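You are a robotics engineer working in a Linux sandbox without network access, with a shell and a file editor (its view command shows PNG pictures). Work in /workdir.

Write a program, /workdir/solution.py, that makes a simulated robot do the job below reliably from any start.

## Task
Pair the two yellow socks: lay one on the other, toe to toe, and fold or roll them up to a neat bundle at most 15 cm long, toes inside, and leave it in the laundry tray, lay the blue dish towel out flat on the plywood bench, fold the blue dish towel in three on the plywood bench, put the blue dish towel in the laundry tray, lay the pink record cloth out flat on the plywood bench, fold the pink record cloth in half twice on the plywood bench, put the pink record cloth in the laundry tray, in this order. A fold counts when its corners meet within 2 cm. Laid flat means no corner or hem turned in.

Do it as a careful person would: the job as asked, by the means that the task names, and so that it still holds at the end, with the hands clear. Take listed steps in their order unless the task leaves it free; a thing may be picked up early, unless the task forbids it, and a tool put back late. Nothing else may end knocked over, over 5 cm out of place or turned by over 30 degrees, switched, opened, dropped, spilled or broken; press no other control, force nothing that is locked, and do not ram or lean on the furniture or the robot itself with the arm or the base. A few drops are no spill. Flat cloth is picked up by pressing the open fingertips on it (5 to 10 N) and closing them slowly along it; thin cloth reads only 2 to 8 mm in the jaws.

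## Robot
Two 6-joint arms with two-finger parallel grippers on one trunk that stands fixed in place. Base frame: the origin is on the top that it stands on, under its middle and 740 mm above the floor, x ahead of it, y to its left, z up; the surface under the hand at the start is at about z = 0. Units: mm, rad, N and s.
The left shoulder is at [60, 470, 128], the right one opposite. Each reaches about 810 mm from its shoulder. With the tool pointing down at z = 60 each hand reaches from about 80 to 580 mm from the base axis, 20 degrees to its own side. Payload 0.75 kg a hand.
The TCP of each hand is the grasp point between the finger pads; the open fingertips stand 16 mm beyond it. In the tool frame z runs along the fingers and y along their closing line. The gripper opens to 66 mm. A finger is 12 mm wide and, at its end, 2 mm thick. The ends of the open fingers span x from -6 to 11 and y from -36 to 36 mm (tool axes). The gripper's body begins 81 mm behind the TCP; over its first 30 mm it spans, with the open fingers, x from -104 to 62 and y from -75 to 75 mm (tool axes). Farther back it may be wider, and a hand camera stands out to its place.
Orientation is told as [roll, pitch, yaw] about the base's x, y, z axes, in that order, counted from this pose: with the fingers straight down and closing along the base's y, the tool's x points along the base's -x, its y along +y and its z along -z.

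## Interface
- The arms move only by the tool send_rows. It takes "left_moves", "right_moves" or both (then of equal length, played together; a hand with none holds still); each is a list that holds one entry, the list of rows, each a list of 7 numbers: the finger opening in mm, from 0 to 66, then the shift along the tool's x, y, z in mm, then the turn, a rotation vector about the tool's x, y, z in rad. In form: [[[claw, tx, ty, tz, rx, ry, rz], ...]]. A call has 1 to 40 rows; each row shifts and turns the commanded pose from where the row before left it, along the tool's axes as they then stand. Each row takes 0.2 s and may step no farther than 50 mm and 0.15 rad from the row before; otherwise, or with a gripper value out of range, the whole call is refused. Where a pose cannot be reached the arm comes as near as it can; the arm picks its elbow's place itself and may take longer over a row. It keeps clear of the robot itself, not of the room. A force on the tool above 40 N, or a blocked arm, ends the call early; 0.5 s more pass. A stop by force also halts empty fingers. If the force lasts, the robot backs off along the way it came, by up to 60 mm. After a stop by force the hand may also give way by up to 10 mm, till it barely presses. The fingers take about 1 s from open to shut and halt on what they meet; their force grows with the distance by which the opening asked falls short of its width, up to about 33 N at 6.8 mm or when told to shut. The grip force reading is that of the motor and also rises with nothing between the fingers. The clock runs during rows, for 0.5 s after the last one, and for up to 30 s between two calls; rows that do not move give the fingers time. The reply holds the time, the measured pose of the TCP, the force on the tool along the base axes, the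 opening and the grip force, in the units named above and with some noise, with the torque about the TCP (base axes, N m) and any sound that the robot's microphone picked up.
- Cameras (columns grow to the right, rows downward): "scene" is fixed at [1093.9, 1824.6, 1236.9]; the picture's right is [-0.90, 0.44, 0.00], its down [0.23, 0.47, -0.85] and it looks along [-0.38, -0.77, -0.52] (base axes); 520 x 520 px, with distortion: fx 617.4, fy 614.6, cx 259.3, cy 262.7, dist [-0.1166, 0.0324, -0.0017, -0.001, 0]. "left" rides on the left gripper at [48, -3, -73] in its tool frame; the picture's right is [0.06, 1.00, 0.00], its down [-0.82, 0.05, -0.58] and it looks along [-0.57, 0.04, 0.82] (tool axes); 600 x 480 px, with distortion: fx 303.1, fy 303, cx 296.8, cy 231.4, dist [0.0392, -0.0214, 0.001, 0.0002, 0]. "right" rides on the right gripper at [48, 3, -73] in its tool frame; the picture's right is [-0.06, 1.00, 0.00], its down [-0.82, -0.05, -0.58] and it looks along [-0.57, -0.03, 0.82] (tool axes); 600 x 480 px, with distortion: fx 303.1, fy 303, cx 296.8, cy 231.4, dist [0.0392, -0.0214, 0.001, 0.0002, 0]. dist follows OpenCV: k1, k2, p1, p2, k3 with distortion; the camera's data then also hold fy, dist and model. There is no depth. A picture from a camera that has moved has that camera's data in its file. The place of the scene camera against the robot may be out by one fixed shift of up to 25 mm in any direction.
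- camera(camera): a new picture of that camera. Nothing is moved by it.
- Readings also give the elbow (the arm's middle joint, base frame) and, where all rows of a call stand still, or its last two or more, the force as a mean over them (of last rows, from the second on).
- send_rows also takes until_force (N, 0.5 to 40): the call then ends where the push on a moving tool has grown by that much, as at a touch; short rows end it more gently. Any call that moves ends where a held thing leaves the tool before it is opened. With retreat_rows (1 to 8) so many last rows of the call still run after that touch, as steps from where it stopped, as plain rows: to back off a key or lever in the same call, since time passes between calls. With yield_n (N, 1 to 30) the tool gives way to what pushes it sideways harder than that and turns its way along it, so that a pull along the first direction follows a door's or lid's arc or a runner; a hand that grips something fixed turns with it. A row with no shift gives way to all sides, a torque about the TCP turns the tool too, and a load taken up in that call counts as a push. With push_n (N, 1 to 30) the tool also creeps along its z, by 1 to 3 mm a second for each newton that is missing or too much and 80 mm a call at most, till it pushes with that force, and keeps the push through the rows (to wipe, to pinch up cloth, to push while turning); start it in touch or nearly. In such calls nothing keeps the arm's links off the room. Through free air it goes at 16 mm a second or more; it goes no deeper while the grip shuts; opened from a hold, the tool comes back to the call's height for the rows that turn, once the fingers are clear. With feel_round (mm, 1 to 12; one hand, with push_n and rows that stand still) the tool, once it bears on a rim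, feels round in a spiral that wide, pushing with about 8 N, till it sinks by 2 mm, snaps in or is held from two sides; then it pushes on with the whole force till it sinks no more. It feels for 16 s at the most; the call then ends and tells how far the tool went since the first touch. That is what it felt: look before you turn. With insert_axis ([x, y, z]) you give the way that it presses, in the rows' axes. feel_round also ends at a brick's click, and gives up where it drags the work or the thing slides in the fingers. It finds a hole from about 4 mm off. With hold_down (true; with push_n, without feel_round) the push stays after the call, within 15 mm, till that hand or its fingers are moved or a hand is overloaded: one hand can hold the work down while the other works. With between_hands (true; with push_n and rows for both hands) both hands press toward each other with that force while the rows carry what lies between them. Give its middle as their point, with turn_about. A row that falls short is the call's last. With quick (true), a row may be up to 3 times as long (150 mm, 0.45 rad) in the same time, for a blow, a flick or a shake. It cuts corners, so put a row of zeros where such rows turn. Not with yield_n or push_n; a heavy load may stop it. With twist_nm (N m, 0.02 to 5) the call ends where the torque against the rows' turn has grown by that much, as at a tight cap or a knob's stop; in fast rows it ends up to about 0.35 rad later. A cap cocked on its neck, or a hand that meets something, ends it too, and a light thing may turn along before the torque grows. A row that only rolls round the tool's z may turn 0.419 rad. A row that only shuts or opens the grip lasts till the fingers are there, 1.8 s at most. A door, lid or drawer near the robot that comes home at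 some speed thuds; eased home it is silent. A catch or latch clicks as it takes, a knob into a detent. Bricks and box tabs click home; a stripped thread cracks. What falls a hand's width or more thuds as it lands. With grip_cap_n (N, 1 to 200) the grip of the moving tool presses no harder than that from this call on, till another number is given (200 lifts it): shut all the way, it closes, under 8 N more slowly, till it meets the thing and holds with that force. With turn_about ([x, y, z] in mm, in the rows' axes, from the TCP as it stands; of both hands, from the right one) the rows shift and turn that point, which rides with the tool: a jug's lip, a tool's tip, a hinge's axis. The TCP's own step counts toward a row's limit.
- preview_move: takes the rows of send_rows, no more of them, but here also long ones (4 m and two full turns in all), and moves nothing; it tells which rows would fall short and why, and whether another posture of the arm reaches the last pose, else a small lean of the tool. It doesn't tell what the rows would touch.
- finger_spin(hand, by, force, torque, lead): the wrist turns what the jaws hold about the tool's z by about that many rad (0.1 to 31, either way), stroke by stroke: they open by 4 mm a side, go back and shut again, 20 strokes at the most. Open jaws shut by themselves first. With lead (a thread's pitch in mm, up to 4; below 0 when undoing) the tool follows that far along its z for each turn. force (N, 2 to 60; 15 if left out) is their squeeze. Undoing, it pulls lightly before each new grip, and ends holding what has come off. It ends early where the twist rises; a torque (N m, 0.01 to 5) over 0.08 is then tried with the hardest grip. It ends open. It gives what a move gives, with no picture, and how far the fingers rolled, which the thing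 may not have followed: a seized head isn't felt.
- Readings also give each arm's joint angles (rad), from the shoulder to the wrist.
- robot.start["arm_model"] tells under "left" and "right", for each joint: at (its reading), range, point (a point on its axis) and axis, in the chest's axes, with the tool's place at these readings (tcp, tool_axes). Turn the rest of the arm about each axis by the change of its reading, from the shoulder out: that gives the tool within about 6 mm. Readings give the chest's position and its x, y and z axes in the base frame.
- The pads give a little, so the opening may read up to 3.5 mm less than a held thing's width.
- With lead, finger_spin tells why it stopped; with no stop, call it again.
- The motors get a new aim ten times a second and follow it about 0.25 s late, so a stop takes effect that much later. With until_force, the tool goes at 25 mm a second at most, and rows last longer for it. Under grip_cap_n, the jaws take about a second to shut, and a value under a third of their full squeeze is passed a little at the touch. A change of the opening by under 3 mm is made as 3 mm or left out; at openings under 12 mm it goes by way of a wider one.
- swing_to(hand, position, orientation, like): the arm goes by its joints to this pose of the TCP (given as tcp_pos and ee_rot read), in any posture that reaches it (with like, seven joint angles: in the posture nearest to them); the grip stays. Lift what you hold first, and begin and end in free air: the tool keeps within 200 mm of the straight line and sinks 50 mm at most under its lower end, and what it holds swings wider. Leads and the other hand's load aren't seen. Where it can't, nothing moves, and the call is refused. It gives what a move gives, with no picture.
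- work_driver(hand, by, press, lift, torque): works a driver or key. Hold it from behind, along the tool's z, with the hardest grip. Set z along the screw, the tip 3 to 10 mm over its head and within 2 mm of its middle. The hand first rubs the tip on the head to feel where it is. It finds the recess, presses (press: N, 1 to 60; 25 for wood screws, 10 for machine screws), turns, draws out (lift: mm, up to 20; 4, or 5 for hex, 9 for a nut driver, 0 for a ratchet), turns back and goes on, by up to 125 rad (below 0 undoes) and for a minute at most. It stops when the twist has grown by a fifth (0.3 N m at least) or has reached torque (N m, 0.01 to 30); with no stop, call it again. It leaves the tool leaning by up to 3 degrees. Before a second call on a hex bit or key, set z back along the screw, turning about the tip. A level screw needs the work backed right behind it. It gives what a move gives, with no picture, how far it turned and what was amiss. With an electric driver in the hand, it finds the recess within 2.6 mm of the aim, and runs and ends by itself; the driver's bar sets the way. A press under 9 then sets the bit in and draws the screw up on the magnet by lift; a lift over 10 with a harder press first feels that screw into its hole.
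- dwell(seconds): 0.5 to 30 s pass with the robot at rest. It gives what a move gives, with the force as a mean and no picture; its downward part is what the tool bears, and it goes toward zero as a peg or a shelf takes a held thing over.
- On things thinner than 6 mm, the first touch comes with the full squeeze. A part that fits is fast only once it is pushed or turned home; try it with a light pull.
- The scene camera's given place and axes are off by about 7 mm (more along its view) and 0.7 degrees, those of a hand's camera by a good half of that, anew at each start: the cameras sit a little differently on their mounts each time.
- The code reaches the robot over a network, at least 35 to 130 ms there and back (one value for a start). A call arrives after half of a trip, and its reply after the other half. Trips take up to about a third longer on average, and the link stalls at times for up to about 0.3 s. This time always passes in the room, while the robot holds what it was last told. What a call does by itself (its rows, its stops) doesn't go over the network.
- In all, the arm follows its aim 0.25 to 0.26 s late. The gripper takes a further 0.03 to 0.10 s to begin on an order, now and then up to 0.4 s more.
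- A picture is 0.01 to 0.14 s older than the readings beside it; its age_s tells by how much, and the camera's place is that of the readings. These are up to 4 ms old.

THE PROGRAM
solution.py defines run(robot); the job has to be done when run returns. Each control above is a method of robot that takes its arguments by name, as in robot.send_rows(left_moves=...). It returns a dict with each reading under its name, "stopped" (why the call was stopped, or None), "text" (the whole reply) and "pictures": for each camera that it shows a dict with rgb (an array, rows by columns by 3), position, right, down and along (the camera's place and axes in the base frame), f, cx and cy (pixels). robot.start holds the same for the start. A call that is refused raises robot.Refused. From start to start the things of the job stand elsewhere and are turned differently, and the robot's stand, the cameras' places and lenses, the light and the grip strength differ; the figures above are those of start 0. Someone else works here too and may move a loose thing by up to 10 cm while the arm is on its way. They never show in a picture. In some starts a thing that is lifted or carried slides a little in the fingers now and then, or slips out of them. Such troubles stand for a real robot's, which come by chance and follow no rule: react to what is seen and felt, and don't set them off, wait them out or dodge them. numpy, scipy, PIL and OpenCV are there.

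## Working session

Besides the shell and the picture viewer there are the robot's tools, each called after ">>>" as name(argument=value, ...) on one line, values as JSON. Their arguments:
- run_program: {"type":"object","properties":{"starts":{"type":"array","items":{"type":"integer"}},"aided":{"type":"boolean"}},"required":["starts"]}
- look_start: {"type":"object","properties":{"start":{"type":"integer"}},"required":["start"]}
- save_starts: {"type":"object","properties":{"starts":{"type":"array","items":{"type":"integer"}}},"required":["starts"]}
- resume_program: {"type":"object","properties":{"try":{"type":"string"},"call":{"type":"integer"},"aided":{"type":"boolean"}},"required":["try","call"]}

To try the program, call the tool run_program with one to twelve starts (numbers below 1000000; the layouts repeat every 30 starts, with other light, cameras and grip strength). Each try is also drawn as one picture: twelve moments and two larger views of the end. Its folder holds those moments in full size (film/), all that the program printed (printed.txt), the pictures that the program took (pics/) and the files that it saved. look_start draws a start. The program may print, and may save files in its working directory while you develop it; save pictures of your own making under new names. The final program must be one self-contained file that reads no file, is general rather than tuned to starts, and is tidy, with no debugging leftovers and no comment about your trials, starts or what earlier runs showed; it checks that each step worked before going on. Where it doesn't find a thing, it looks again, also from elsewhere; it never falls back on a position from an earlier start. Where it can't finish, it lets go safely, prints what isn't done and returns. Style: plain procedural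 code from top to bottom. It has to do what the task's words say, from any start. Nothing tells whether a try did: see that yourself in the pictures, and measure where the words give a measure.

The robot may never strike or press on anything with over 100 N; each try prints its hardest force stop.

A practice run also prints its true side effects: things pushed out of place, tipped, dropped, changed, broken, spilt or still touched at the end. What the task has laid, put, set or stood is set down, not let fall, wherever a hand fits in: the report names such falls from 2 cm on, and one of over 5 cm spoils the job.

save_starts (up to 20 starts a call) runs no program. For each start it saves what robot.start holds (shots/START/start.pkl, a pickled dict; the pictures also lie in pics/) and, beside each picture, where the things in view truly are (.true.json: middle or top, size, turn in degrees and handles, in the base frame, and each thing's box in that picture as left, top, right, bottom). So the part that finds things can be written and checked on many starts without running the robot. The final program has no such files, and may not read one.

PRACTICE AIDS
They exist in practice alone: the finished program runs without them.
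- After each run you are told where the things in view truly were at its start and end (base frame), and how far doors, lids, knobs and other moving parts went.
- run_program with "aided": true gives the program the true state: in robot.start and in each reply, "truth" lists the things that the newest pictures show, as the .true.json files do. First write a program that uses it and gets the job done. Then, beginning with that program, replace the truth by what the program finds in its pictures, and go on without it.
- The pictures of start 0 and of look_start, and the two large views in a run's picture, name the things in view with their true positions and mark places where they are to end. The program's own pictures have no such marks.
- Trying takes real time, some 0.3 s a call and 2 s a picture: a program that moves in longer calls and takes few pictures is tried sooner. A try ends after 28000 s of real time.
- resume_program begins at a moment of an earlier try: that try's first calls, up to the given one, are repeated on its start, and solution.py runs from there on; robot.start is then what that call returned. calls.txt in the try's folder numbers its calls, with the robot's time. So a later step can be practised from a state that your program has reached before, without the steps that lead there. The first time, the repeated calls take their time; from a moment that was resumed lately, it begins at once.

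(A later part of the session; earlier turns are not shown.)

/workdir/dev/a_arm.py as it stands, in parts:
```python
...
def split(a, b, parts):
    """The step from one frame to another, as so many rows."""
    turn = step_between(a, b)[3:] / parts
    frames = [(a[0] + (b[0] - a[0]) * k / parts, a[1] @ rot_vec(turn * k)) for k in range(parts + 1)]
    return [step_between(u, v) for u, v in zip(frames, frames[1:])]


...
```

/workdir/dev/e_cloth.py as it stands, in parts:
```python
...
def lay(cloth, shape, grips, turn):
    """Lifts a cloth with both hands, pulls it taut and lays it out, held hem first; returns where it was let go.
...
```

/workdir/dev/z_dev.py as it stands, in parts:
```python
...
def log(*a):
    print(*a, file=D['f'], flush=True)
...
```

View /workdir/pics/v.png

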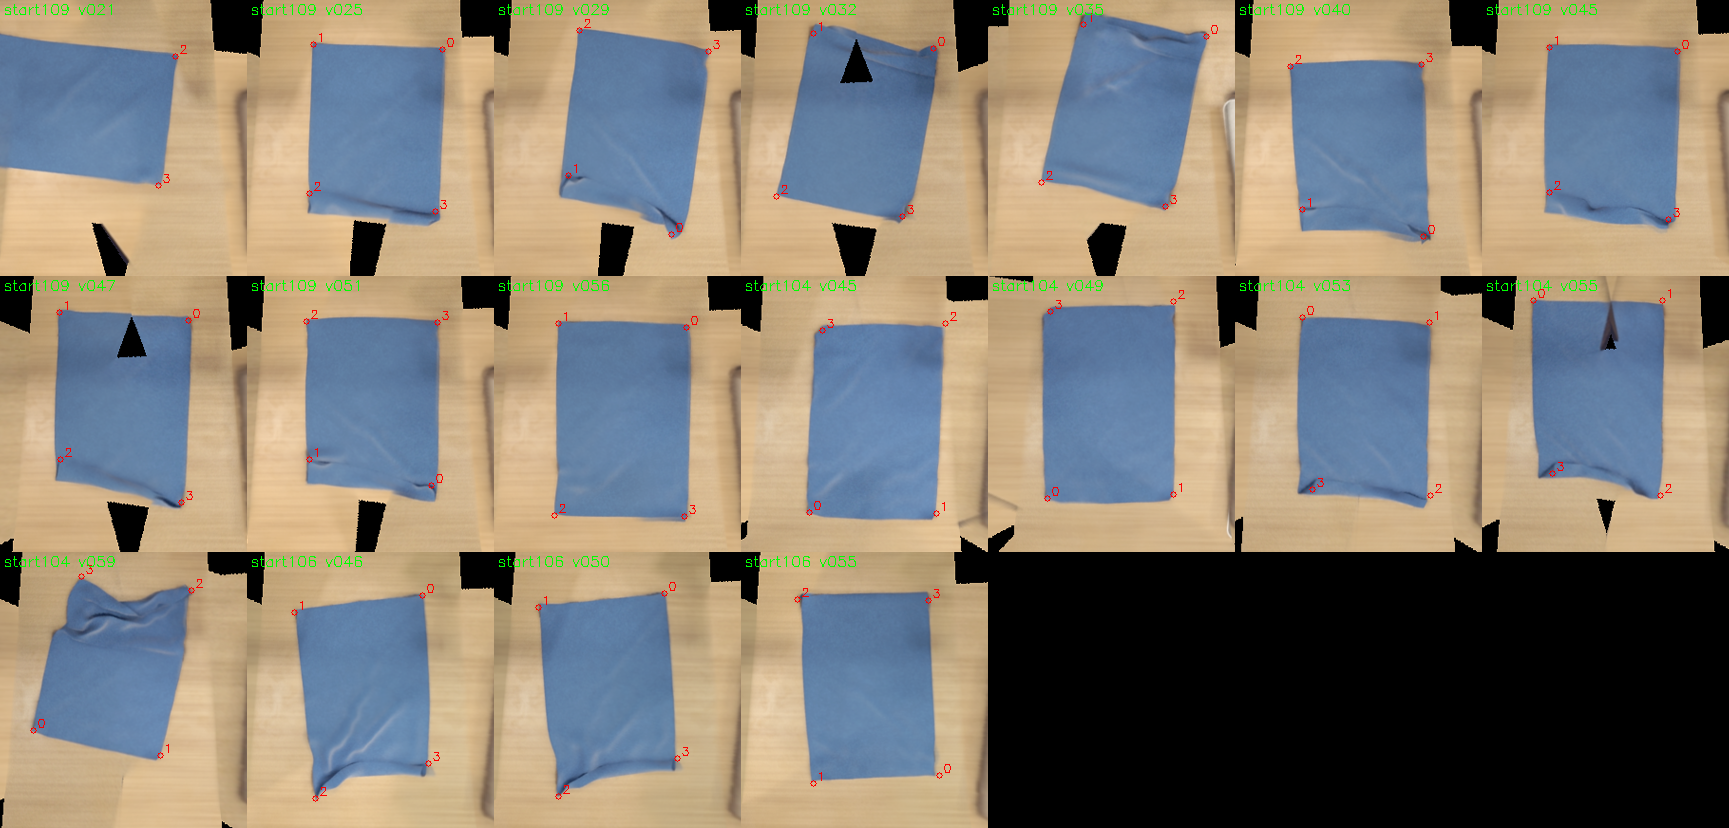

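```bash
cd /workdir/dev; grep -n "RES flatten" ../runs/027_start109/log.txt | cut -c1-200; awk '/RES flatten 3 /{f=1} f{print; n++} n>32{exit}' ../runs/027_start109/log.txt | cut -c1-330; python3 mos.py blue 2.2 box=380,-200,640,200 027_start109:25,29,40,45,51,56
```

```text
58:RES flatten 0 share 0.22 view 8 t 64.1 [[550, -447, 1], [510, -336, 1], [518, -180, 1], [544, -315, 45]] open 0.21 top 71.0 size None
79:RES flatten 1 share 0.42 view 11 t 90.5 [[551, -326, 1], [400, -226, 2], [260, 35, 1], [367, -8, 11]] open 0.42 top 37.0 size None
116:RES flatten 2 share 0.93 view 16 t 130.2 [[172, -293, 8], [434, -295, 6], [437, 118, 1], [178, 64, 10]] open 0.89 top 19.0 size None
147:RES flatten 3 share 1.03 view 21 t 159.7 [[438, -336, 1], [168, -296, 10], [217, 108, 1], [488, 71, 1]] open 0.99 top 10.0 size None
180:RES flatten 4 share 0.91 view 25 t 194.3 [[203, 149, 3], [192, -123, 1], [506, -131, 2], [544, 135, 4]] open 0.87 top 21.0 size None
208:RES flatten 5 share 0.93 view 29 t 221.3 [[591, 112, 17], [468, -106, 14], [163, -82, 1], [207, 190, 1]] open 0.89 top 22.0 size None
234:RES flatten 6 share 0.91 view 32 t 247.7 [[201, 144, 13], [168, -109, 1], [511, -187, 1], [553, 79, 30]] open 0.88 top 30.0 size None
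259:RES flatten 7 share 0.90 view 35 t 280.4 [[174, 198, 14], [149, -61, 1], [482, -149, 1], [533, 112, 21]] open 0.87 top 27.0 size None
289:RES flatten 8 share 0.90 view 40 t 309.4 [[595, 134, 28], [540, -119, 7], [238, -146, 1], [233, 131, 1]] open 0.87 top 28.0 size None
320:RES flatten 9 share 0.93 view 45 t 339.7 [[207, 149, 18], [198, -121, 5], [503, -121, 3], [560, 130, 24]] open 0.89 top 26.0 size None
343:RES flatten 10 share 0.94 view 47 t 371.6 [[192, 134, 17], [175, -137, 4], [484, -134, 3], [575, 120, 19]] open 0.9 top 19.0 size None
371:RES flatten 11 share 0.90 view 51 t 398.4 [[540, 127, 15], [485, -131, 7], [193, -136, 1], [196, 139, 1]] open 0.86 top 17.0 size None
401:RES flatten 12 share 1.03 view 56 t 428.2 [[206, 144, 9], [197, -126, 1], [602, -135, 1], [604, 139, 15]] open 0.98 top 15.0 size None
482:RES flatten 0 share 0.25 view 73 t 498.7 [[341, -510, 1], [332, -481, 1], [353, -447, 1], [318, -440, 35]] open 0.25 top 54.0 size None
507:RES flatten 1 share 0.44 view 77 t 528.4 [[336, 9, 2], [316, 31, 1], [366, -148, 1], [359, -184, 7]] open 0.42 top 36.0 size None
RES flatten 3 share 1.03 view 21 t 159.7 [[438, -336, 1], [168, -296, 10], [217, 108, 1], [488, 71, 1]] open 0.99 top 10.0 size None
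RES flat? [[271.0, 276.0], [406.0, 419.0]] 8.6 []
RES hold -4.1 ({'left': (array([467.2 ,  45.18]), array([-0.12, -0.99])), 'right': (array([225.56,  72.81]), array([-0.1 , -0.99]))}, 1.684656543692693)
[118] rows=9 t=162.4 real=596  | l [459.  50. 147.] [-3.25  0.11 -0.06] lag[ 1.  4. -2.] Fz=-3.5 op=66.0/0.1 | r [211.  74. 144.] [-0.12  0.2  -0.01] lag[12. -2. -4.] Fz=-2.9 op=65.8/0.1
[119] cam left
[120] cam right
    drift left [ 0. -4.] 0.98
    drift right [ 0. -2.] 0.98
[121] rows=1 t=164.0 real=601  | l [475.  70.  65.] [-3.24  0.06  0.01] lag[5. 3. 5.] Fz=2.5 op=52.0/0.0 | r [242.  94.  57.] [-0.12  0.2  -0.02] lag[13. -3. -3.] Fz=-1.5 op=51.8/0.0
[122] rows=1 t=164.7 real=603  | l [476.  69.  24.] [-3.25  0.06  0.01] lag[6. 3. 6.] Fz=1.5 op=52.0/0.1 | r [242.  96.  23.] [-0.12  0.2  -0.03] lag[14. -1.  4.] Fz=2.5 op=51.8/0.1
[123] rows=3 t=165.9 real=605  | l [471.  71.   2.] [-3.24  0.07  0.  ] lag[8. 4. 6.] Fz=9.3 op=51.7/0.1 | r [240.  92.   3.] [-0.12  0.2  -0.02] lag[26. -3.  6.] Fz=11.5 op=51.8/0.0
[124] rows=12 t=168.9 real=615  | l [470.  32.  30.] [-3.24  0.08 -0.  ] lag[ 4.  5. -1.] Fz=-1.2 op=0.0/15.3 | r [237.  54.  18.] [-0.12  0.19 -0.06] lag[ 13.  -2. -15.] Fz=-1.6 op=2.2/28.3
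RES pinch 52 7 0.0 {'left': 'err=[1. 4.] z=2 F=9.3 -> 0.0/15.3 lean=[0.06 0.01] roll=-0.020', 'right': 'err=[12. -4.] z=3 F=11.5 -> 2.2/28.3 lean=[ 0.18 -0.02] roll=0.000'}
[125] rows=1 t=169.7 real=617  | l [470.  72.  51.] [-3.24  0.06 -0.02] lag[ 6.  5. -9.] Fz=0.4 op=45.4/2.2
[126] rows=1 t=170.5 real=620  | l [469.  72.  21.] [-3.24  0.06 -0.03] lag[4. 5. 3.] Fz=0.8 op=52.4/0.1
[127] rows=3 t=171.6 real=623  | l [463.  68.   1.] [-3.24  0.07 -0.03] lag[5. 3. 7.] Fz=5.8 op=52.3/0.1
[128] rows=2 t=172.6 real=627  | l [463.  68.   0.] [-3.24  0.06 -0.03] lag[ 5.  3. 11.] Fz=11.3 op=52.6/0.9
[129] rows=13 t=175.8 real=637  | l [464.  32.  30.] [-3.25  0.06 -0.02] lag[ 4.  5. -1.] Fz=-1.4 op=2.2/27.2
RES pinch 52 10 0.0 {'left': 'err=[-1.  1.] z=0 F=11.3 -> 2.2/27.2 lean=[ 0.06 -0.03] roll=-0.020'}
RES lay away 241 390 [array([-0.05, -0.18]), array([0.  , 0.18])]
[130] rows=26 t=181.6 real=661  | l [530. 129.  22.] [-1.58 -0.06 -0.18] lag[-5. -1. -1.] Fz=0.0 op=2.2/26.8 | r [ 539. -111.   29.] [1.57 0.   0.17] lag[ 4. -1.  4.] Fz=-1.4 op=2.3/29.4
[131] rows=2 t=182.6 real=665  | l [546. 130.   9.] [-1.58 -0.06 -0.18] lag[-5. -2. -1.] Fz=-0.9 op=2.2/26.9 | r [ 543. -110.   10.] [ 1.57 -0.    0.17] lag[ 2. -0.  4.] Fz=-0.7 op=2.3/29.5
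RES down {'left': array([ 1., -1.,  2.]), 'right': array([-2.,  0.,  3.])}
[132] rows=3 t=184.2 real=670  | l [553. 136.  53.] [-1.56 -0.03 -0.2 ] lag[  0.   4. -16.] Fz=1.0 op=26.2/0.1 | r [ 550. -116.   68.] [1.56 0.01 0.17] lag[ 9. -7.  2.] Fz=-1.5 op=26.3/0.0
[133] rows=2 t=185.3 real=673  | l [520. 134.  45.] [-1.56  0.   -0.17] lag[  0.   3. -15.] Fz=-0.7 op=4.4/0.0 | r [ 528. -116.   47.] [1.54 0.02 0.16] lag[  8.  -6. -12.] Fz=0.1 op=4.7/0.1
[134] rows=1 t=186.1 real=674  | l [521. 134.  21.] [-1.56  0.02 -0.18] lag[ 2.  3. -1.] Fz=1.3 op=4.4/0.0 | r [ 529. -116.   23.] [1.55 0.03 0.16] lag[ 9. -6. -1.] Fz=0.2 op=4.7/0.0
[135] rows=3 t=187.8 real=679  | l [521. 133.   2.] [-1.55  0.04 -0.19] lag[6. 5. 8.] Fz=11.3 op=4.4/0.3 | r [ 524. -116.    4.] [1.54 0.06 0.17] lag[ 17. -10.   8.] Fz=9.3 op=2.8/0.0
[136] rows=11 t=190.6 real=687  | l [545. 134.  49.] [-1.56  0.01 -0.17] lag[ -1.   5. -10.] Fz=-1.8 op=65.5/0.1 | r [ 545. -112.   56.] [1.55 0.03 0.17] lag[ 6. -5. -3.] Fz=-2.1 op=66.0/0.0
[137] rows=6 t=192.4 real=689  | l [374. 197. 330.] [-1.57  0.06 -0.16] lag[  5.   2. -10.] Fz=2.4 op=65.5/0.1 | r [ 375. -236.  337.] [1.56 0.07 0.15] lag[ 5. -1. -4.] Fz=-2.5 op=66.0/0.0
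[138] cam left
[139] cam right
[140] rows=5 t=194.3 real=694  | l [269. 442. 260.] [-0.3  -0.   -0.01] lag[-1.  2. -0.] Fz=3.0 op=65.5/0.0 | r [201. -60. 318.] [ 1.25  0.02 -0.01] lag[ 5.  2. -2.] Fz=-6.7 op=66.0/0.1
[141] cam right
```

View /workdir/pics/v.png

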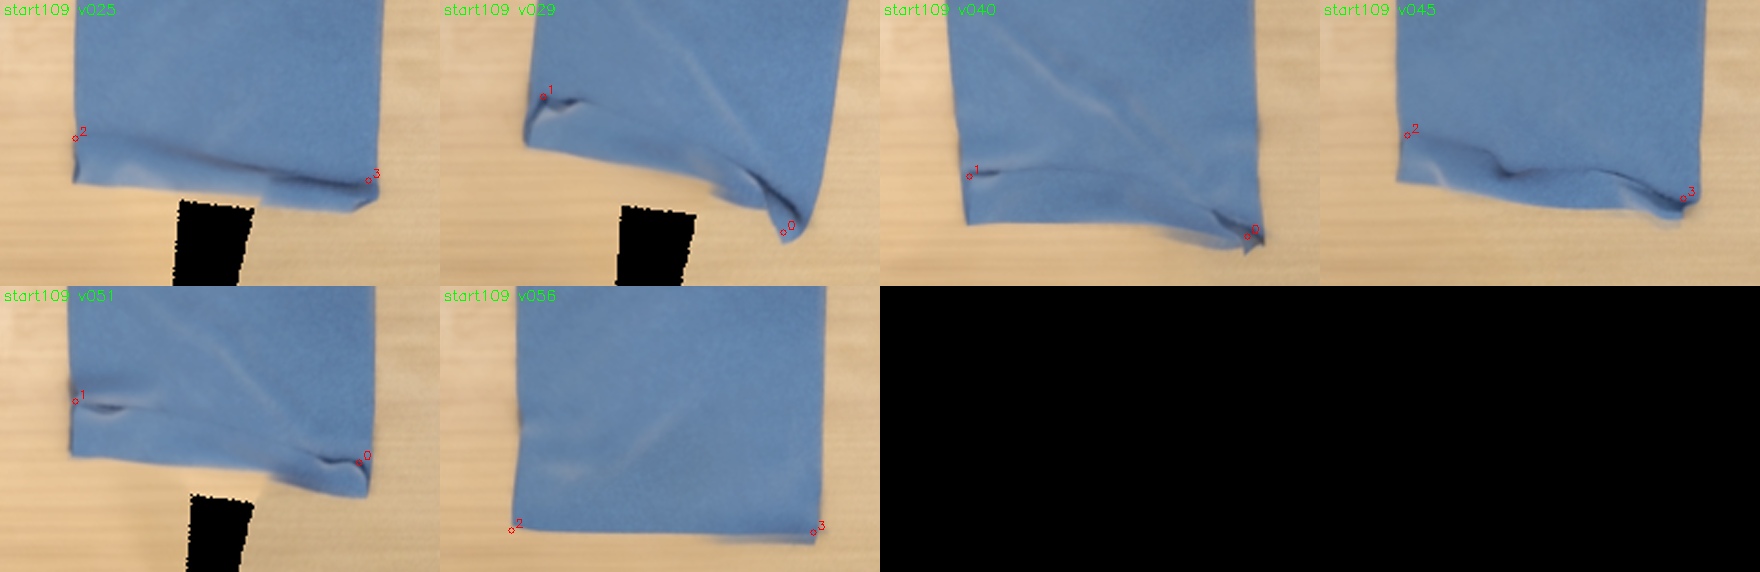

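```bash
cd /workdir/dev; cat > lays.py <<'E'
import re,glob,sys,numpy as np,ast
for d in sorted(glob.glob('/workdir/runs/%s_start*'%sys.argv[1]),key=lambda d:int(d.split('start')[1])):
    L=[l for l in open(d+'/log.txt') if l.startswith('RES')]; seg=[]; prev=None
    for l in L:
        if l.startswith('RES flatten'):
            sh=float(l.split()[4]); lay=[s for s in seg if s.startswith('RES lay')]
            if lay and prev and 215<float(lay[0].split()[3])<252 and sh>0.8:
                c=np.array(ast.literal_eval(re.search(r'(\[\[.*?\]\])',l).group(1)))
                pin={}
                for s in seg:
                    if s.startswith('RES pinch'):
                        for h,e,z,f,o,ro in re.findall(r"'(\w+)': 'err=\[(.*?)\] z=(\S+) F=(\S+) -> (\S+)/\S+ lean=\[.*?\] roll=(\S+?)'",s): pin[h[0]]=f"e[{','.join(e.replace('.','').split())}] z{z} F{f} o{o}"
                hold=[s for s in seg if s.startswith('RES hold')][-1]; v=re.findall(r'array\(\[(.*?)\]\)',hold)
                inw=np.array(ast.literal_eval('['+v[1]+']')).round(1),np.array(ast.literal_eval('['+v[3]+']')).round(1)
                way=lay[0].split()[2]; o=c[np.argsort(c[:,0]*(-1 if way=='away' else 1))[:2]]; o=o[np.argsort(-o[:,1])]
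                dn=[s for s in seg if s.startswith('RES down')]
                print(d.split('start')[1],'v'+l.split()[6],prev,'>',sh,way[0],lay[0].split()[4][:3],*inw,'L',pin.get('l'),'R',pin.get('r'),'| held',o[:,[0,2]].tolist())
            seg=[]; prev=sh
        else: seg.append(l)
E
python3 lays.py 027
```

```text
93 v14 0.46 > 0.96 a 259 [0.6 0.8] [0.6 0.8] L e[-1,1] z2 F11.0 o2.0 R e[-0,-3] z-1 F8.9 o1.6 | held [[446, 25], [439, 1]]
93 v21 0.96 > 1.02 a 259 [ 1.  -0.2] [ 1.  -0.2] L e[-1,0] z1 F15.5 o2.0 R e[3,-2] z2 F20.8 o2.0 | held [[464, 5], [444, 11]]
93 v28 1.02 > 1.04 a 259 [0.1 1. ] [0.1 1. ] L e[3,3] z3 F10.7 o2.0 R e[0,-1] z0 F11.2 o2.0 | held [[442, 8], [444, 5]]
93 v65 0.93 > 1.01 a 390 [ 0. -1.] [-0. -1.] L e[-0,2] z3 F7.1 o2.0 R e[6,-3] z1 F16.4 o2.3 | held [[569, 1], [584, 1]]
96 v30 1.01 > 1.02 a 390 [ 0. -1.] [ 0. -1.] L e[1,3] z2 F8.5 o2.0 R e[5,-2] z3 F9.5 o2.6 | held [[568, 1], [583, 2]]
98 v24 0.71 > 1.01 a 259 [0.3 1. ] [0.3 1. ] L e[-2,2] z2 F12.9 o1.6 R e[-2,-1] z-0 F10.6 o1.3 | held [[419, 1], [420, 8]]
98 v49 0.72 > 1.02 a 390 [ 1.  -0.3] [ 1.  -0.3] L e[1,-1] z3 F11.0 o2.6 R e[-1,-2] z1 F8.3 o2.6 | held [[608, 12], [601, 12]]
100 v49 0.88 > 0.94 a 390 [ 1.  -0.1] [ 1. -0.] L e[3,2] z0 F12.3 o2.1 R e[0,-3] z1 F12.2 o2.1 | held [[567, 16], [569, 14]]
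100 v57 0.98 > 0.97 a 390 [1. 0.] [1. 0.] L e[2,2] z1 F10.1 o2.6 R e[2,0] z2 F13.6 o2.6 | held [[621, 1], [591, 1]]
101 v18 0.79 > 1.0 a 259 [1.  0.1] [1.  0.1] L e[1,1] z-1 F11.1 o1.8 R e[2,-0] z-0 F11.4 o1.8 | held [[453, 5], [438, 14]]
101 v42 0.48 > 1.0 a 390 [-0. -1.] [-0. -1.] L e[-1,1] z-0 F7.3 o2.3 R e[13,-5] z-0 F12.8 o2.6 | held [[605, 20], [580, 1]]
104 v45 0.62 > 0.99 a 390 [0.6 0.8] [0.6 0.8] L e[-3,1] z7 F8.1 o2.3 R e[-2,2] z2 F9.6 o1.9 | held [[597, 14], [596, 1]]
104 v53 1.02 > 0.92 a 390 [ 1. -0.] [1. 0.] L e[1,1] z4 F19.5 o2.7 R e[-1,-2] z2 F8.9 o1.9 | held [[561, 7], [548, 19]]
104 v59 0.93 > 0.81 t 370 [-1.  0.] [-1. -0.] L e[2,0] z3 F12.7 o2.7 R e[2,3] z3 F7.4 o2.7 | held [[180, 15], [150, 10]]
106 v16 0.57 > 0.87 a 259 [0.7 0.7] [0.7 0.7] L e[4,-0] z7 F12.6 o1.9 R e[-1,1] z2 F14.0 o1.9 | held [[363, 2], [453, 17]]
106 v20 0.87 > 0.98 a 259 [ 1.  -0.3] [1. 0.] L e[1,-2] z4 F16.4 o1.9 R e[-1,-1] z-0 F12.1 o2.0 | held [[439, 4], [443, 12]]
106 v46 0.46 > 0.88 a 390 [-0.1 -1. ] [-0.1 -1. ] L e[3,2] z8 F8.7 o2.4 R e[13,-4] z0 F11.2 o3.3 | held [[544, 14], [616, 20]]
106 v55 0.9 > 0.94 a 390 [1.  0.1] [1.  0.1] L e[2,-0] z5 F12.0 o2.4 R e[6,2] z1 F25.6 o1.8 | held [[568, 6], [586, 2]]
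109 v25 1.03 > 0.91 a 390 [-0.1 -1. ] [-0.1 -1. ] L e[-1,1] z0 F11.3 o2.2 R e[12,-4] z3 F11.5 o2.2 | held [[544, 4], [506, 2]]
109 v29 0.91 > 0.93 a 390 [ 1. -0.] [ 1. -0.] L e[0,1] z2 F10.4 o1.9 R e[1,-1] z3 F12.5 o1.4 | held [[591, 17], [468, 14]]
109 v32 0.93 > 0.91 t 370 [-1.   0.1] [-1.   0.1] L e[1,4] z2 F7.4 o2.2 R e[4,-6] z4 F9.4 o2.6 | held [[201, 13], [168, 1]]
109 v40 0.9 > 0.9 a 390 [ 1.  -0.2] [ 1.  -0.2] L e[3,-0] z2 F14.9 o2.5 R e[2,-1] z3 F8.9 o2.3 | held [[595, 28], [540, 7]]
109 v45 0.9 > 0.93 a 390 [1. 0.] [1.  0.1] L e[1,2] z2 F8.4 o1.7 R e[1,-0] z3 F17.4 o2.5 | held [[560, 24], [503, 3]]
109 v51 0.94 > 0.9 a 390 [ 1. -0.] [ 1. -0.] L e[1,1] z2 F11.5 o9.0 R e[2,1] z3 F14.1 o1.8 | held [[540, 15], [485, 7]]
109 v56 0.9 > 1.03 a 390 [ 1. -0.] [1. 0.] L e[1,2] z2 F11.0 o2.3 R e[1,-0] z3 F14.6 o2.2 | held [[604, 15], [602, 1]]
110 v40 0.82 > 0.86 a 259 [ 1.  -0.1] [ 1.  -0.1] L e[1,-1] z4 F11.4 o2.9 R e[-1,-3] z2 F7.2 o2.3 | held [[418, 8], [461, 22]]
110 v47 0.88 > 0.9 a 259 [ 1.  -0.2] [ 1.  -0.3] L e[2,-0] z4 F13.3 o2.2 R e[2,-1] z3 F11.6 o2.0 | held [[438, 9], [452, 22]]
110 v54 0.89 > 0.97 a 259 [1.  0.2] [1.  0.2] L e[1,-0] z4 F15.2 o2.3 R e[3,-1] z3 F12.1 o2.2 | held [[488, 15], [465, 10]]
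113 v15 0.52 > 0.91 a 259 [0.7 0.7] [0.7 0.7] L e[2,2] z7 F9.1 o1.8 R e[2,0] z3 F10.2 o2.1 | held [[446, 9], [456, 14]]
113 v22 0.91 > 1.02 t 259 [-1.   0.1] [-1.  0.] L e[-1,-0] z6 F12.4 o1.8 R e[-0,-2] z1 F11.3 o1.5 | held [[192, 4], [202, 6]]
114 v48 0.95 > 1.01 a 390 [-0.1 -1. ] [ 0. -1.] L e[2,1] z3 F9.3 o1.8 R e[13,-5] z6 F12.2 o2.3 | held [[593, 7], [585, 3]]
117 v13 0.39 > 0.85 t 259 [-1.  -0.2] [-1.  -0.2] L e[2,1] z9 F11.8 o2.5 R e[-1,1] z1 F9.6 o2.0 | held [[222, 1], [171, 1]]
117 v17 0.85 > 1.04 t 259 [-1.  -0.3] [-1.  -0.3] L e[2,2] z7 F13.3 o1.7 R e[-2,-1] z1 F8.6 o2.0 | held [[200, 10], [196, 12]]
117 v46 0.86 > 1.02 a 390 [ 0.1 -1. ] [ 0.1 -1. ] L e[0,1] z8 F7.6 o1.7 R e[4,-3] z0 F10.1 o2.2 | held [[562, 1], [581, 15]]
```

```bash
cd /workdir/dev; python3 mos.py pink 1.0 box=130,-180,520,200 027_start110:33,36,40,43,47,50,54,57 027_start93:14,17,21,24,28,31 027_start113:15,18,22,25 027_start106:16,20
```

```text
(no output)
```

View /workdir/pics/v.png

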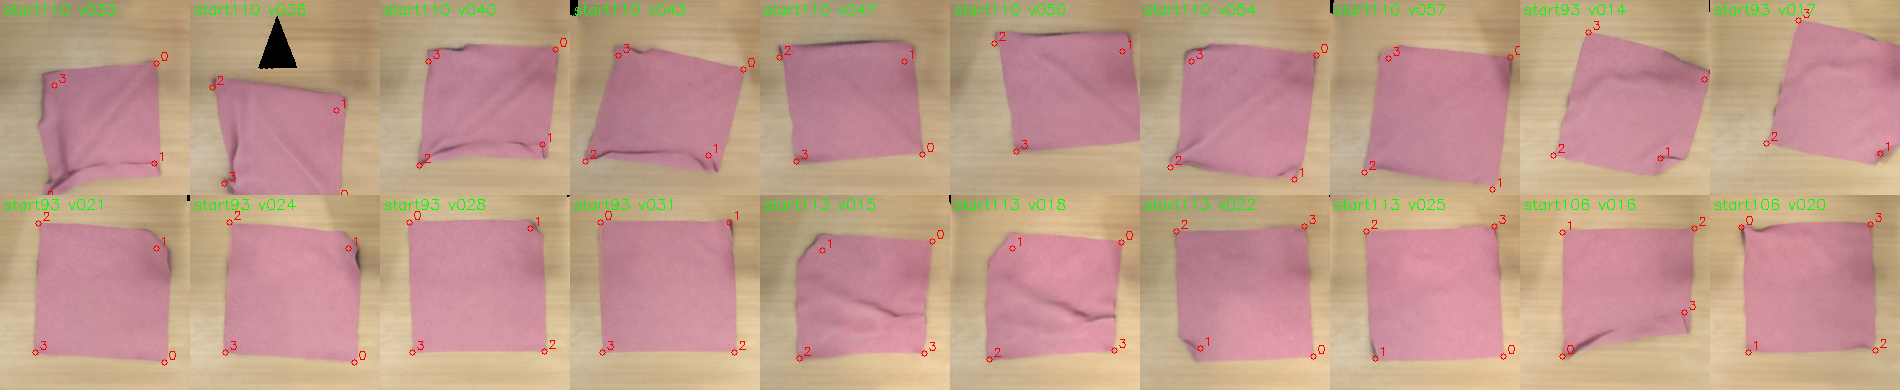

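```bash
cd /workdir/dev; python3 fl.py 023 pink | cut -c1-200 | grep -v "^==.*$" | head -60; python3 fl.py 027 pink 106,114,93,117| grep -v "shut\|undone" | cut -c1-200; grep -n "def sweep_up" -A28 old4/c_hand.py | head -5; grep -n PILE_DEPTH old4/*.py | head
```

```text
   fold   2 2   0 -4   v32 [[435,-69,1],[212,-64,24],[201,189,37],[426,195,2]] top 39 
   size [133.47 261.12] fill 0.99  v34 [[436,-71,1],[416,-53,21],[420,190,1],[417,196,1]] top 21 
   fold   2 2   v36 [[436,-70,1],[417,-52,22],[405,174,44],[399,182,10]] top 48 
   size [132.34 136.25] fill 0.96  v38 [[440,-68,1],[433,-55,9],[434,-60,21],[447,-43,8]] top 25 spread 26
   size [138.95 143.96] fill 0.94  v44 [[608,265,5],[604,288,20],[607,285,22],[620,296,17]] top 35 spread 33
   fold   0 2   0 -2   v61 [[397,206,4],[406,-55,1],[194,-59,28],[201,172,30]] top 46 
   size [141.55 261.71] fill 0.95  v63 [[392,205,2],[387,-59,1],[405,-65,1],[417,182,17]] top 17 
   fold   0 0   v65 [[381,170,23],[388,-67,1],[406,-73,1],[414,169,31]] top 42 
   size [140.6 148.92] fill 0.93  v67 [[381,-48,9],[387,-63,1],[405,-76,1],[403,-45,3]] top 24 spread 37
   size [150.2 1519] fill 0.97  v73 [[641,326,13],[635,275,5],[664,278,9],[661,315,6]] top 27 spread 53
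   fold   2 0  -2 0   v43 [[415,196,6],[195,187,28],[197,-68,22],[417,-68,4]] top 43 
   size [1335 271.94] fill 0.96  v46 [[410,196,4],[410,192,15],[401,-69,16],[409,-71,3]] top 16 
   fold   -2 0   v48 [[403,169,17],[398,152,57],[402,-73,16],[410,-75,3]] top 57 
   size [140.56 140.59] fill 0.97  v51 [[414,-52,20],[420,-58,2],[403,-72,14],[409,-72,3]] top 21 spread 23
   size [140.12 143.3 ] fill 0.93  v57 [[561,301,22],[557,286,6],[541,278,22],[550,267,10]] top 27 spread 36
   fold    0 -4  4 0   v34 [[414,-67,31],[191,-63,1],[188,195,9],[409,184,34]] top 34 
   size [145.24 274.65] fill 0.95  v37 [[219,-68,2],[190,-63,1],[179,194,9],[201,188,3]] top 26 
   fold    4 -2   v39 [[221,-64,1],[191,-58,1],[200,188,31],[222,175,38]] top 43 
   size [136.92 151.73] fill 0.97  v42 [[219,-62,1],[187,-55,1],[206,-61,3],[231,-62,4]] top 21 spread 45
   size [131.91 155.1 ] fill 0.97  v48 [[460,311,5],[429,314,5],[430,343,6],[476,322,11]] top 34 spread 51
   fold   -2 0  0 0   v33 [[233,-107,7],[440,-42,37],[406,192,22],[189,150,1]] top 37 
   size [131.54 2743] fill 0.99  v36 [[225,-108,6],[230,-104,5],[192,148,11],[190,154,1]] top 15 
   fold   0 2   v38 [[223,-102,6],[229,-98,5],[203,125,48],[209,145,17]] top 49 
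   size [136.52 136.88] fill 0.98  v41 [[219,-94,4],[225,-92,4],[231,-91,5],[227,-82,20]] top 31 spread 14
   size [132.99 1427] fill 0.94  v47 [[463,315,7],[475,317,9],[475,328,8],[474,342,22]] top 37 spread 29
== start93
   fold   0 0  -2 -2  v32 [[184,-121,1],[185,138,18],[443,147,8],[444,-116,5]] top 18 
   hang  v32 [[223,-133,74],[183,112,71],[205,127,59],[235,-132,67]] top 188 
   laid  v32 [[327,-143,1],[321,115,18],[317,126,1],[328,-141,1]] top 18 
   size [132.12 273.4 ] fill 0.98  v34 [[322,-141,1],[314,114,18],[310,123,1],[322,-140,1]] top 18 
   fold    2 -2  v35 [[322,-141,1],[314,114,18],[310,123,1],[322,-140,1]] top 18 
   hang  v35 [[386,-102,7],[416,-63,9],[481,-56,1],[380,-128,1]] top 154 
   size [139.79 216.97] fill 0.74  v37 [[388,-31,6],[427,21,1],[486,-69,1],[428,-69,4]] top 40 
== start106
   fold   4 0   0 -2  v21 [[194,-118,2],[443,-105,12],[439,150,4],[187,141,1]] top 16 
   hang  v21 [[220,-138,52],[242,-129,49],[230,129,39],[220,124,50]] top 171 
   laid  v21 [[317,-137,2],[312,-130,1],[310,132,8],[305,127,4]] top 13 
   size [1319 2676] fill 0.97  v23 [[316,-136,2],[310,-129,1],[303,129,9],[298,123,4]] top 12 
   fold    4 -2  v24 [[316,-136,2],[310,-129,1],[303,129,9],[298,123,4]] top 12 
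   hang  v24 [[291,-100,63],[321,-92,29],[316,-86,34],[318,-76,49]] top 173 spread 36
   size [142.84 153.41] fill 0.84  v26 [[282,12,1],[310,-21,1],[314,-18,1],[296,23,2]] top 30 spread 46
   scooped 15.6/2.1/33.2 v29 [[263,10,1],[294,-38,1],[298,-35,1],[284,6,2]] top 38 spread 57
   size [149.87 156.97] fill 0.82  v32 [[489,292,5],[520,256,18],[526,255,14],[508,282,8]] top 29 spread 52
== start114
   fold   0 0   0 -2  v22 [[453,132,1],[426,-120,17],[186,-128,1],[195,134,1]] top 17 
   hang  v22 [[246,125,39],[242,-126,45],[191,-138,46],[236,119,49]] top 167 
   laid  v22 [[308,132,3],[299,-129,1],[300,-135,1],[307,127,2]] top 9 
   size [130.84 275.43] fill 0.98  v24 [[304,130,4],[296,-127,1],[297,-133,1],[303,124,3]] top 10 
   fold   0 0  v25 [[304,130,4],[296,-127,1],[297,-133,1],[303,124,3]] top 10 
   hang  v25 [[358,-96,1],[355,-88,1],[340,-94,8],[355,-76,12]] top 158 spread 23
   size [145.95 149.86] fill 0.88  v27 [[356,-30,1],[353,-18,1],[317,-23,14],[327,-6,6]] top 23 spread 40
   scooped 22.4/2.1/33.2 v30 [[336,-47,1],[334,-25,1],[300,-32,14],[312,-18,3]] top 37 spread 39
   size [144. 152.] fill 0.90  v33 [[503,256,5],[481,258,5],[467,287,5],[489,271,5]] top 26 spread 48
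== start117
   fold   0 0  -2 -2  v18 [[200,151,10],[196,-107,12],[448,-110,6],[452,148,3]] top 12 
   hang  v18 [[193,128,47],[198,-132,57],[215,-135,53],[233,119,35]] top 174 
   laid  v18 [[305,131,9],[308,-129,13],[311,-134,1],[299,127,1]] top 14 
   size [133.12 273.72] fill 0.98  v20 [[301,130,9],[304,-128,13],[306,-132,1],[295,125,1]] top 13 
   fold   4 2  v21 [[301,130,9],[304,-128,13],[306,-132,1],[295,125,1]] top 13 
   hang  v21 [[312,-82,9],[327,-126,25],[325,-102,1],[330,-41,1]] top 146 spread 85
   size [131.13 188.56] fill 0.82  v23 [[300,-9,1],[308,3,16],[340,-58,11],[335,-24,1]] top 35 spread 69
212:def sweep_up(targets, ways, opening, top, force):
213-    """Sets one finger of each hand on its target and sweeps the cloth up against it with the other, along `ways`."""
214-    starts = {h: shifted(p, -opening / 2 * ways[h]) for h, p in targets.items()}
215-    above = {h: raised(p, top + 60) for h, p in starts.items()}
216-    if not (move({**above, 'grip': dict.fromkeys(targets, opening), 'speed': FAST}) and press(starts, top + 16, force)):
old4/c_hand.py:112:DEPTH, PILE_DEPTH, INSET, PIN, RIM_GAP = 35.0, 52.0, 16.0, 26.0, 24.0
old4/e_cloth.py:182:    depth, opening, tilt = (DEPTH, 52, 0.0) if way[0] else (PILE_DEPTH, OPEN, 0.035)
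```

```bash
cd /workdir/dev; for s in 93 110 117; do grep -B6 -A2 "travel failed" ../runs/027_start$s/log.txt | cut -c1-420 | head -10; echo; done; for r in 026; do grep -c "travel failed" ../runs/${r}_start*/log.txt | tr '\n' ' '; done
```

```text
RES flatten 3 share 0.60 view 49 t 432.6 [[545, -350, 5], [332, -212, 1], [539, 129, 14], [315, -18, 2]] open 0.61 top 22.0 size None
RES hold 1.5 ({'left': (array([532.43,  87.33]), array([ 0.54, -0.84])), 'right': (array([347.45, -38.  ]), array([ 0.54, -0.84]))}, 0.975276543514803)
[308] rows=4 t=434.1 real=1754  left hand out of reach, approached as far as the arm can: row 3 (row 3: the arm would meet the other arm; short by 47.0 mm and 0.209 rad) right hand out of reach, approached as far as the arm can: row 3 (row 3: the arm would meet the other arm; short by 33.0 mm and 0.122 rad) | l [452.  66. 158.] [-2.39  0.42  0.25] lag[-7. 25. 36.] Fz=-4.6 op=65.9/0.0 | r [338. -86. 168.] [0.67 0.15 0
[309] rows=2 t=434.8 real=1755 stopped in row 1 (left hand): the arm was blocked (hand on the other arm); the commanded pose is now the measured one left hand out of reach, approached as far as the arm can: row 1 (row 1: the arm would meet the other arm; short by 33.0 mm and 0.157 rad) right hand out of reach, approached as far as the arm can: row 1 (row 1: the arm would meet the other arm; short by 33.0 mm and 0.07 
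[310] rows=17 t=438.6 real=1761  left hand out of reach, approached as far as the arm can: row 16 (row 16: the arm would meet the other arm; short by 26.0 mm and 0.122 rad) right hand out of reach, approached as far as the arm can: row 16 (row 16: the arm would meet the other arm; short by 23.0 mm and 0.017 rad) stops so far: 1 | l [450.  70. 134.] [-2.44  0.49  0.3 ] lag[-11.  28.  11.] Fz=-2.5 op=65.9/0.0 | r [324.
[311] rows=17 t=442.5 real=1768  left hand out of reach, approached as far as the arm can: row 16 (row 16: the arm would meet the other arm; short by 29.0 mm and 0.157 rad) right hand out of reach, approached as far as the arm can: row 16 (row 16: the arm would meet the other arm; short by 21.0 mm and 0.017 rad) stops so far: 1 | l [449.  63. 135.] [-2.42  0.48  0.29] lag[-11.  22.  11.] Fz=-2.3 op=65.9/0.1 | r [318.
RES travel failed {'left': array([461.2 ,  41.5 , 123.8 ,  -2.57,   0.5 ,   0.32]), 'right': array([324.88, -52.53, 147.58,   0.57,   0.15,   0.1 ])}
[312] cam left
[313] cam right

RES flatten 3 share 0.50 view 13 t 128.7 [[402, 138, 16], [457, -96, 1], [219, -150, 5], [468, -99, 13]] open 0.5 top 31.0 size None
RES hold 2.7 ({'left': (array([439.98, -64.67]), array([-0.19,  0.98])), 'right': (array([ 220.64, -110.1 ]), array([-0.19,  0.98]))}, 1.3665479127513036)
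[97] rows=6 t=130.6 real=538  left hand out of reach, approached as far as the arm can: row 5 (row 5: the arm would meet the other arm; short by 36.0 mm and 0.192 rad) | l [348. -27. 137.] [-3.02  0.63 -0.01] lag[ 5. 34. 22.] Fz=-3.6 op=65.7/0.0 | r [ 199. -114.  155.] [0.17 0.18 0.03] lag[4. 1. 8.] Fz=3.7 op=65.7/0.0
[98] rows=2 t=131.3 real=541  left hand out of reach, approached as far as the arm can: row 1 (row 1: the arm would meet the other arm; short by 29.0 mm and 0.122 rad) | l [353. -36. 130.] [-3.09  0.65 -0.01] lag[10. 25. 16.] Fz=-3.0 op=65.7/0.1 | r [ 200. -118.  145.] [0.17 0.19 0.02] lag[ 5. -4. -3.] Fz=4.2 op=64.7/0.1
[99] rows=20 t=135.7 real=548 stopped in row 20 (left hand): the arm was blocked (arm near the other arm); the commanded pose is now the measured one left hand out of reach, approached as far as the arm can: row 19 (row 19: the arm would meet the other arm; short by 23.0 mm and 0.122 rad) right hand out of reach, approached as far as the arm can: row 19 (row 19: the arm would meet the other arm; short by 12.0 mm and 
[100] rows=19 t=139.9 real=555  left hand out of reach, approached as far as the arm can: row 18 (row 18: the arm would meet the other arm; short by 29.0 mm and 0.157 rad) right hand out of reach, approached as far as the arm can: row 18 (row 18: the arm would meet the other arm; short by 9.0 mm and 0.0 rad) stops so far: 1 | l [334. -28. 132.] [-3.02  0.65 -0.04] lag[-9. 32. 17.] Fz=-0.2 op=65.7/0.1 | r [ 191. -130.
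RES travel failed {'left': array([343.96, -60.89, 115.18,  -3.18,   0.69,  -0.03]), 'right': array([ 194.26, -115.15,  147.58,    0.19,    0.18,    0.03])}
[101] cam left
[102] cam right

RES flatten 2 share 0.59 view 33 t 294.9 [[544, -336, 11], [317, -207, 10], [534, 143, 11], [306, -3, 5]] open 0.58 top 25.0 size None
RES hold 1.2 ({'left': (array([536.57,  96.76]), array([ 0.52, -0.85])), 'right': (array([343.12, -25.91]), array([ 0.52, -0.85]))}, 1.0056491562494116)
[221] rows=4 t=296.7 real=984 stopped in row 4 (left hand): the arm was blocked; the commanded pose is now the measured one left hand out of reach, approached as far as the arm can: row 3 (row 3: the arm would meet the other arm; short by 14.0 mm and 0.052 rad) right hand out of reach, approached as far as the arm can: row 3 (row 3: the arm would meet the other arm; short by 10.0 mm and 0.035 rad) the left wrist lean
[222] rows=2 t=297.5 real=985 stopped in row 2 (left hand): the arm was blocked (hand on the other arm); the commanded pose is now the measured one the left wrist leant on something, up to 4 N stops so far: 2 stopped in row 2 (left hand): the arm was blocked (hand on the other arm); the commanded pose is now the measured one | l [474.  78. 143.] [-2.5   0.35  0.2 ] lag[-6. 15. 10.] Fz=1.5 op=65.8/0.1 | r [319. -56. 1
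[223] rows=17 t=301.4 real=989 stopped in row 17 (left hand): the arm was blocked (arm near the other arm); the commanded pose is now the measured one stops so far: 3 stopped in row 17 (left hand): the arm was blocked (arm near the other arm); the commanded pose is now the measured one | l [447. 129. 155.] [-2.22  0.32  0.19] lag[-34.  65.  22.] Fz=2.2 op=65.8/0.1 | r [ 313. -111.  167.] [0.49 0.12 0.07] lag[ -7. -71
[224] rows=16 t=305.0 real=993  left hand out of reach, approached as far as the arm can: row 15 (row 15: the arm would meet the other arm; short by 12.0 mm and 0.07 rad) stops so far: 3 | l [478.  83. 143.] [-2.51  0.39  0.21] lag[-3. 20.  9.] Fz=-2.6 op=65.8/0.0 | r [314. -45. 150.] [0.53 0.15 0.09] lag[-7. -5.  2.] Fz=-3.5 op=65.8/0.1
RES travel failed {'left': array([480.81,  62.88, 135.06,  -2.6 ,   0.38,   0.23]), 'right': array([320.17, -39.85, 147.58,   0.55,   0.15,   0.09])}
[225] cam left
[226] cam right

../runs/026_start61/log.txt:0 ../runs/026_start62/log.txt:3 ../runs/026_start65/log.txt:0 ../runs/026_start66/log.txt:0 ../runs/026_start67/log.txt:0 ../runs/026_start71/log.txt:0 ../runs/026_start72/log.txt:0 ../runs/026_start74/log.txt:0 ../runs/026_start77/log.txt:0 ../runs/026_start80/log.txt:0 ../runs/026_start83/log.txt:0 ../runs/026_start84/log.txt:0 
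```

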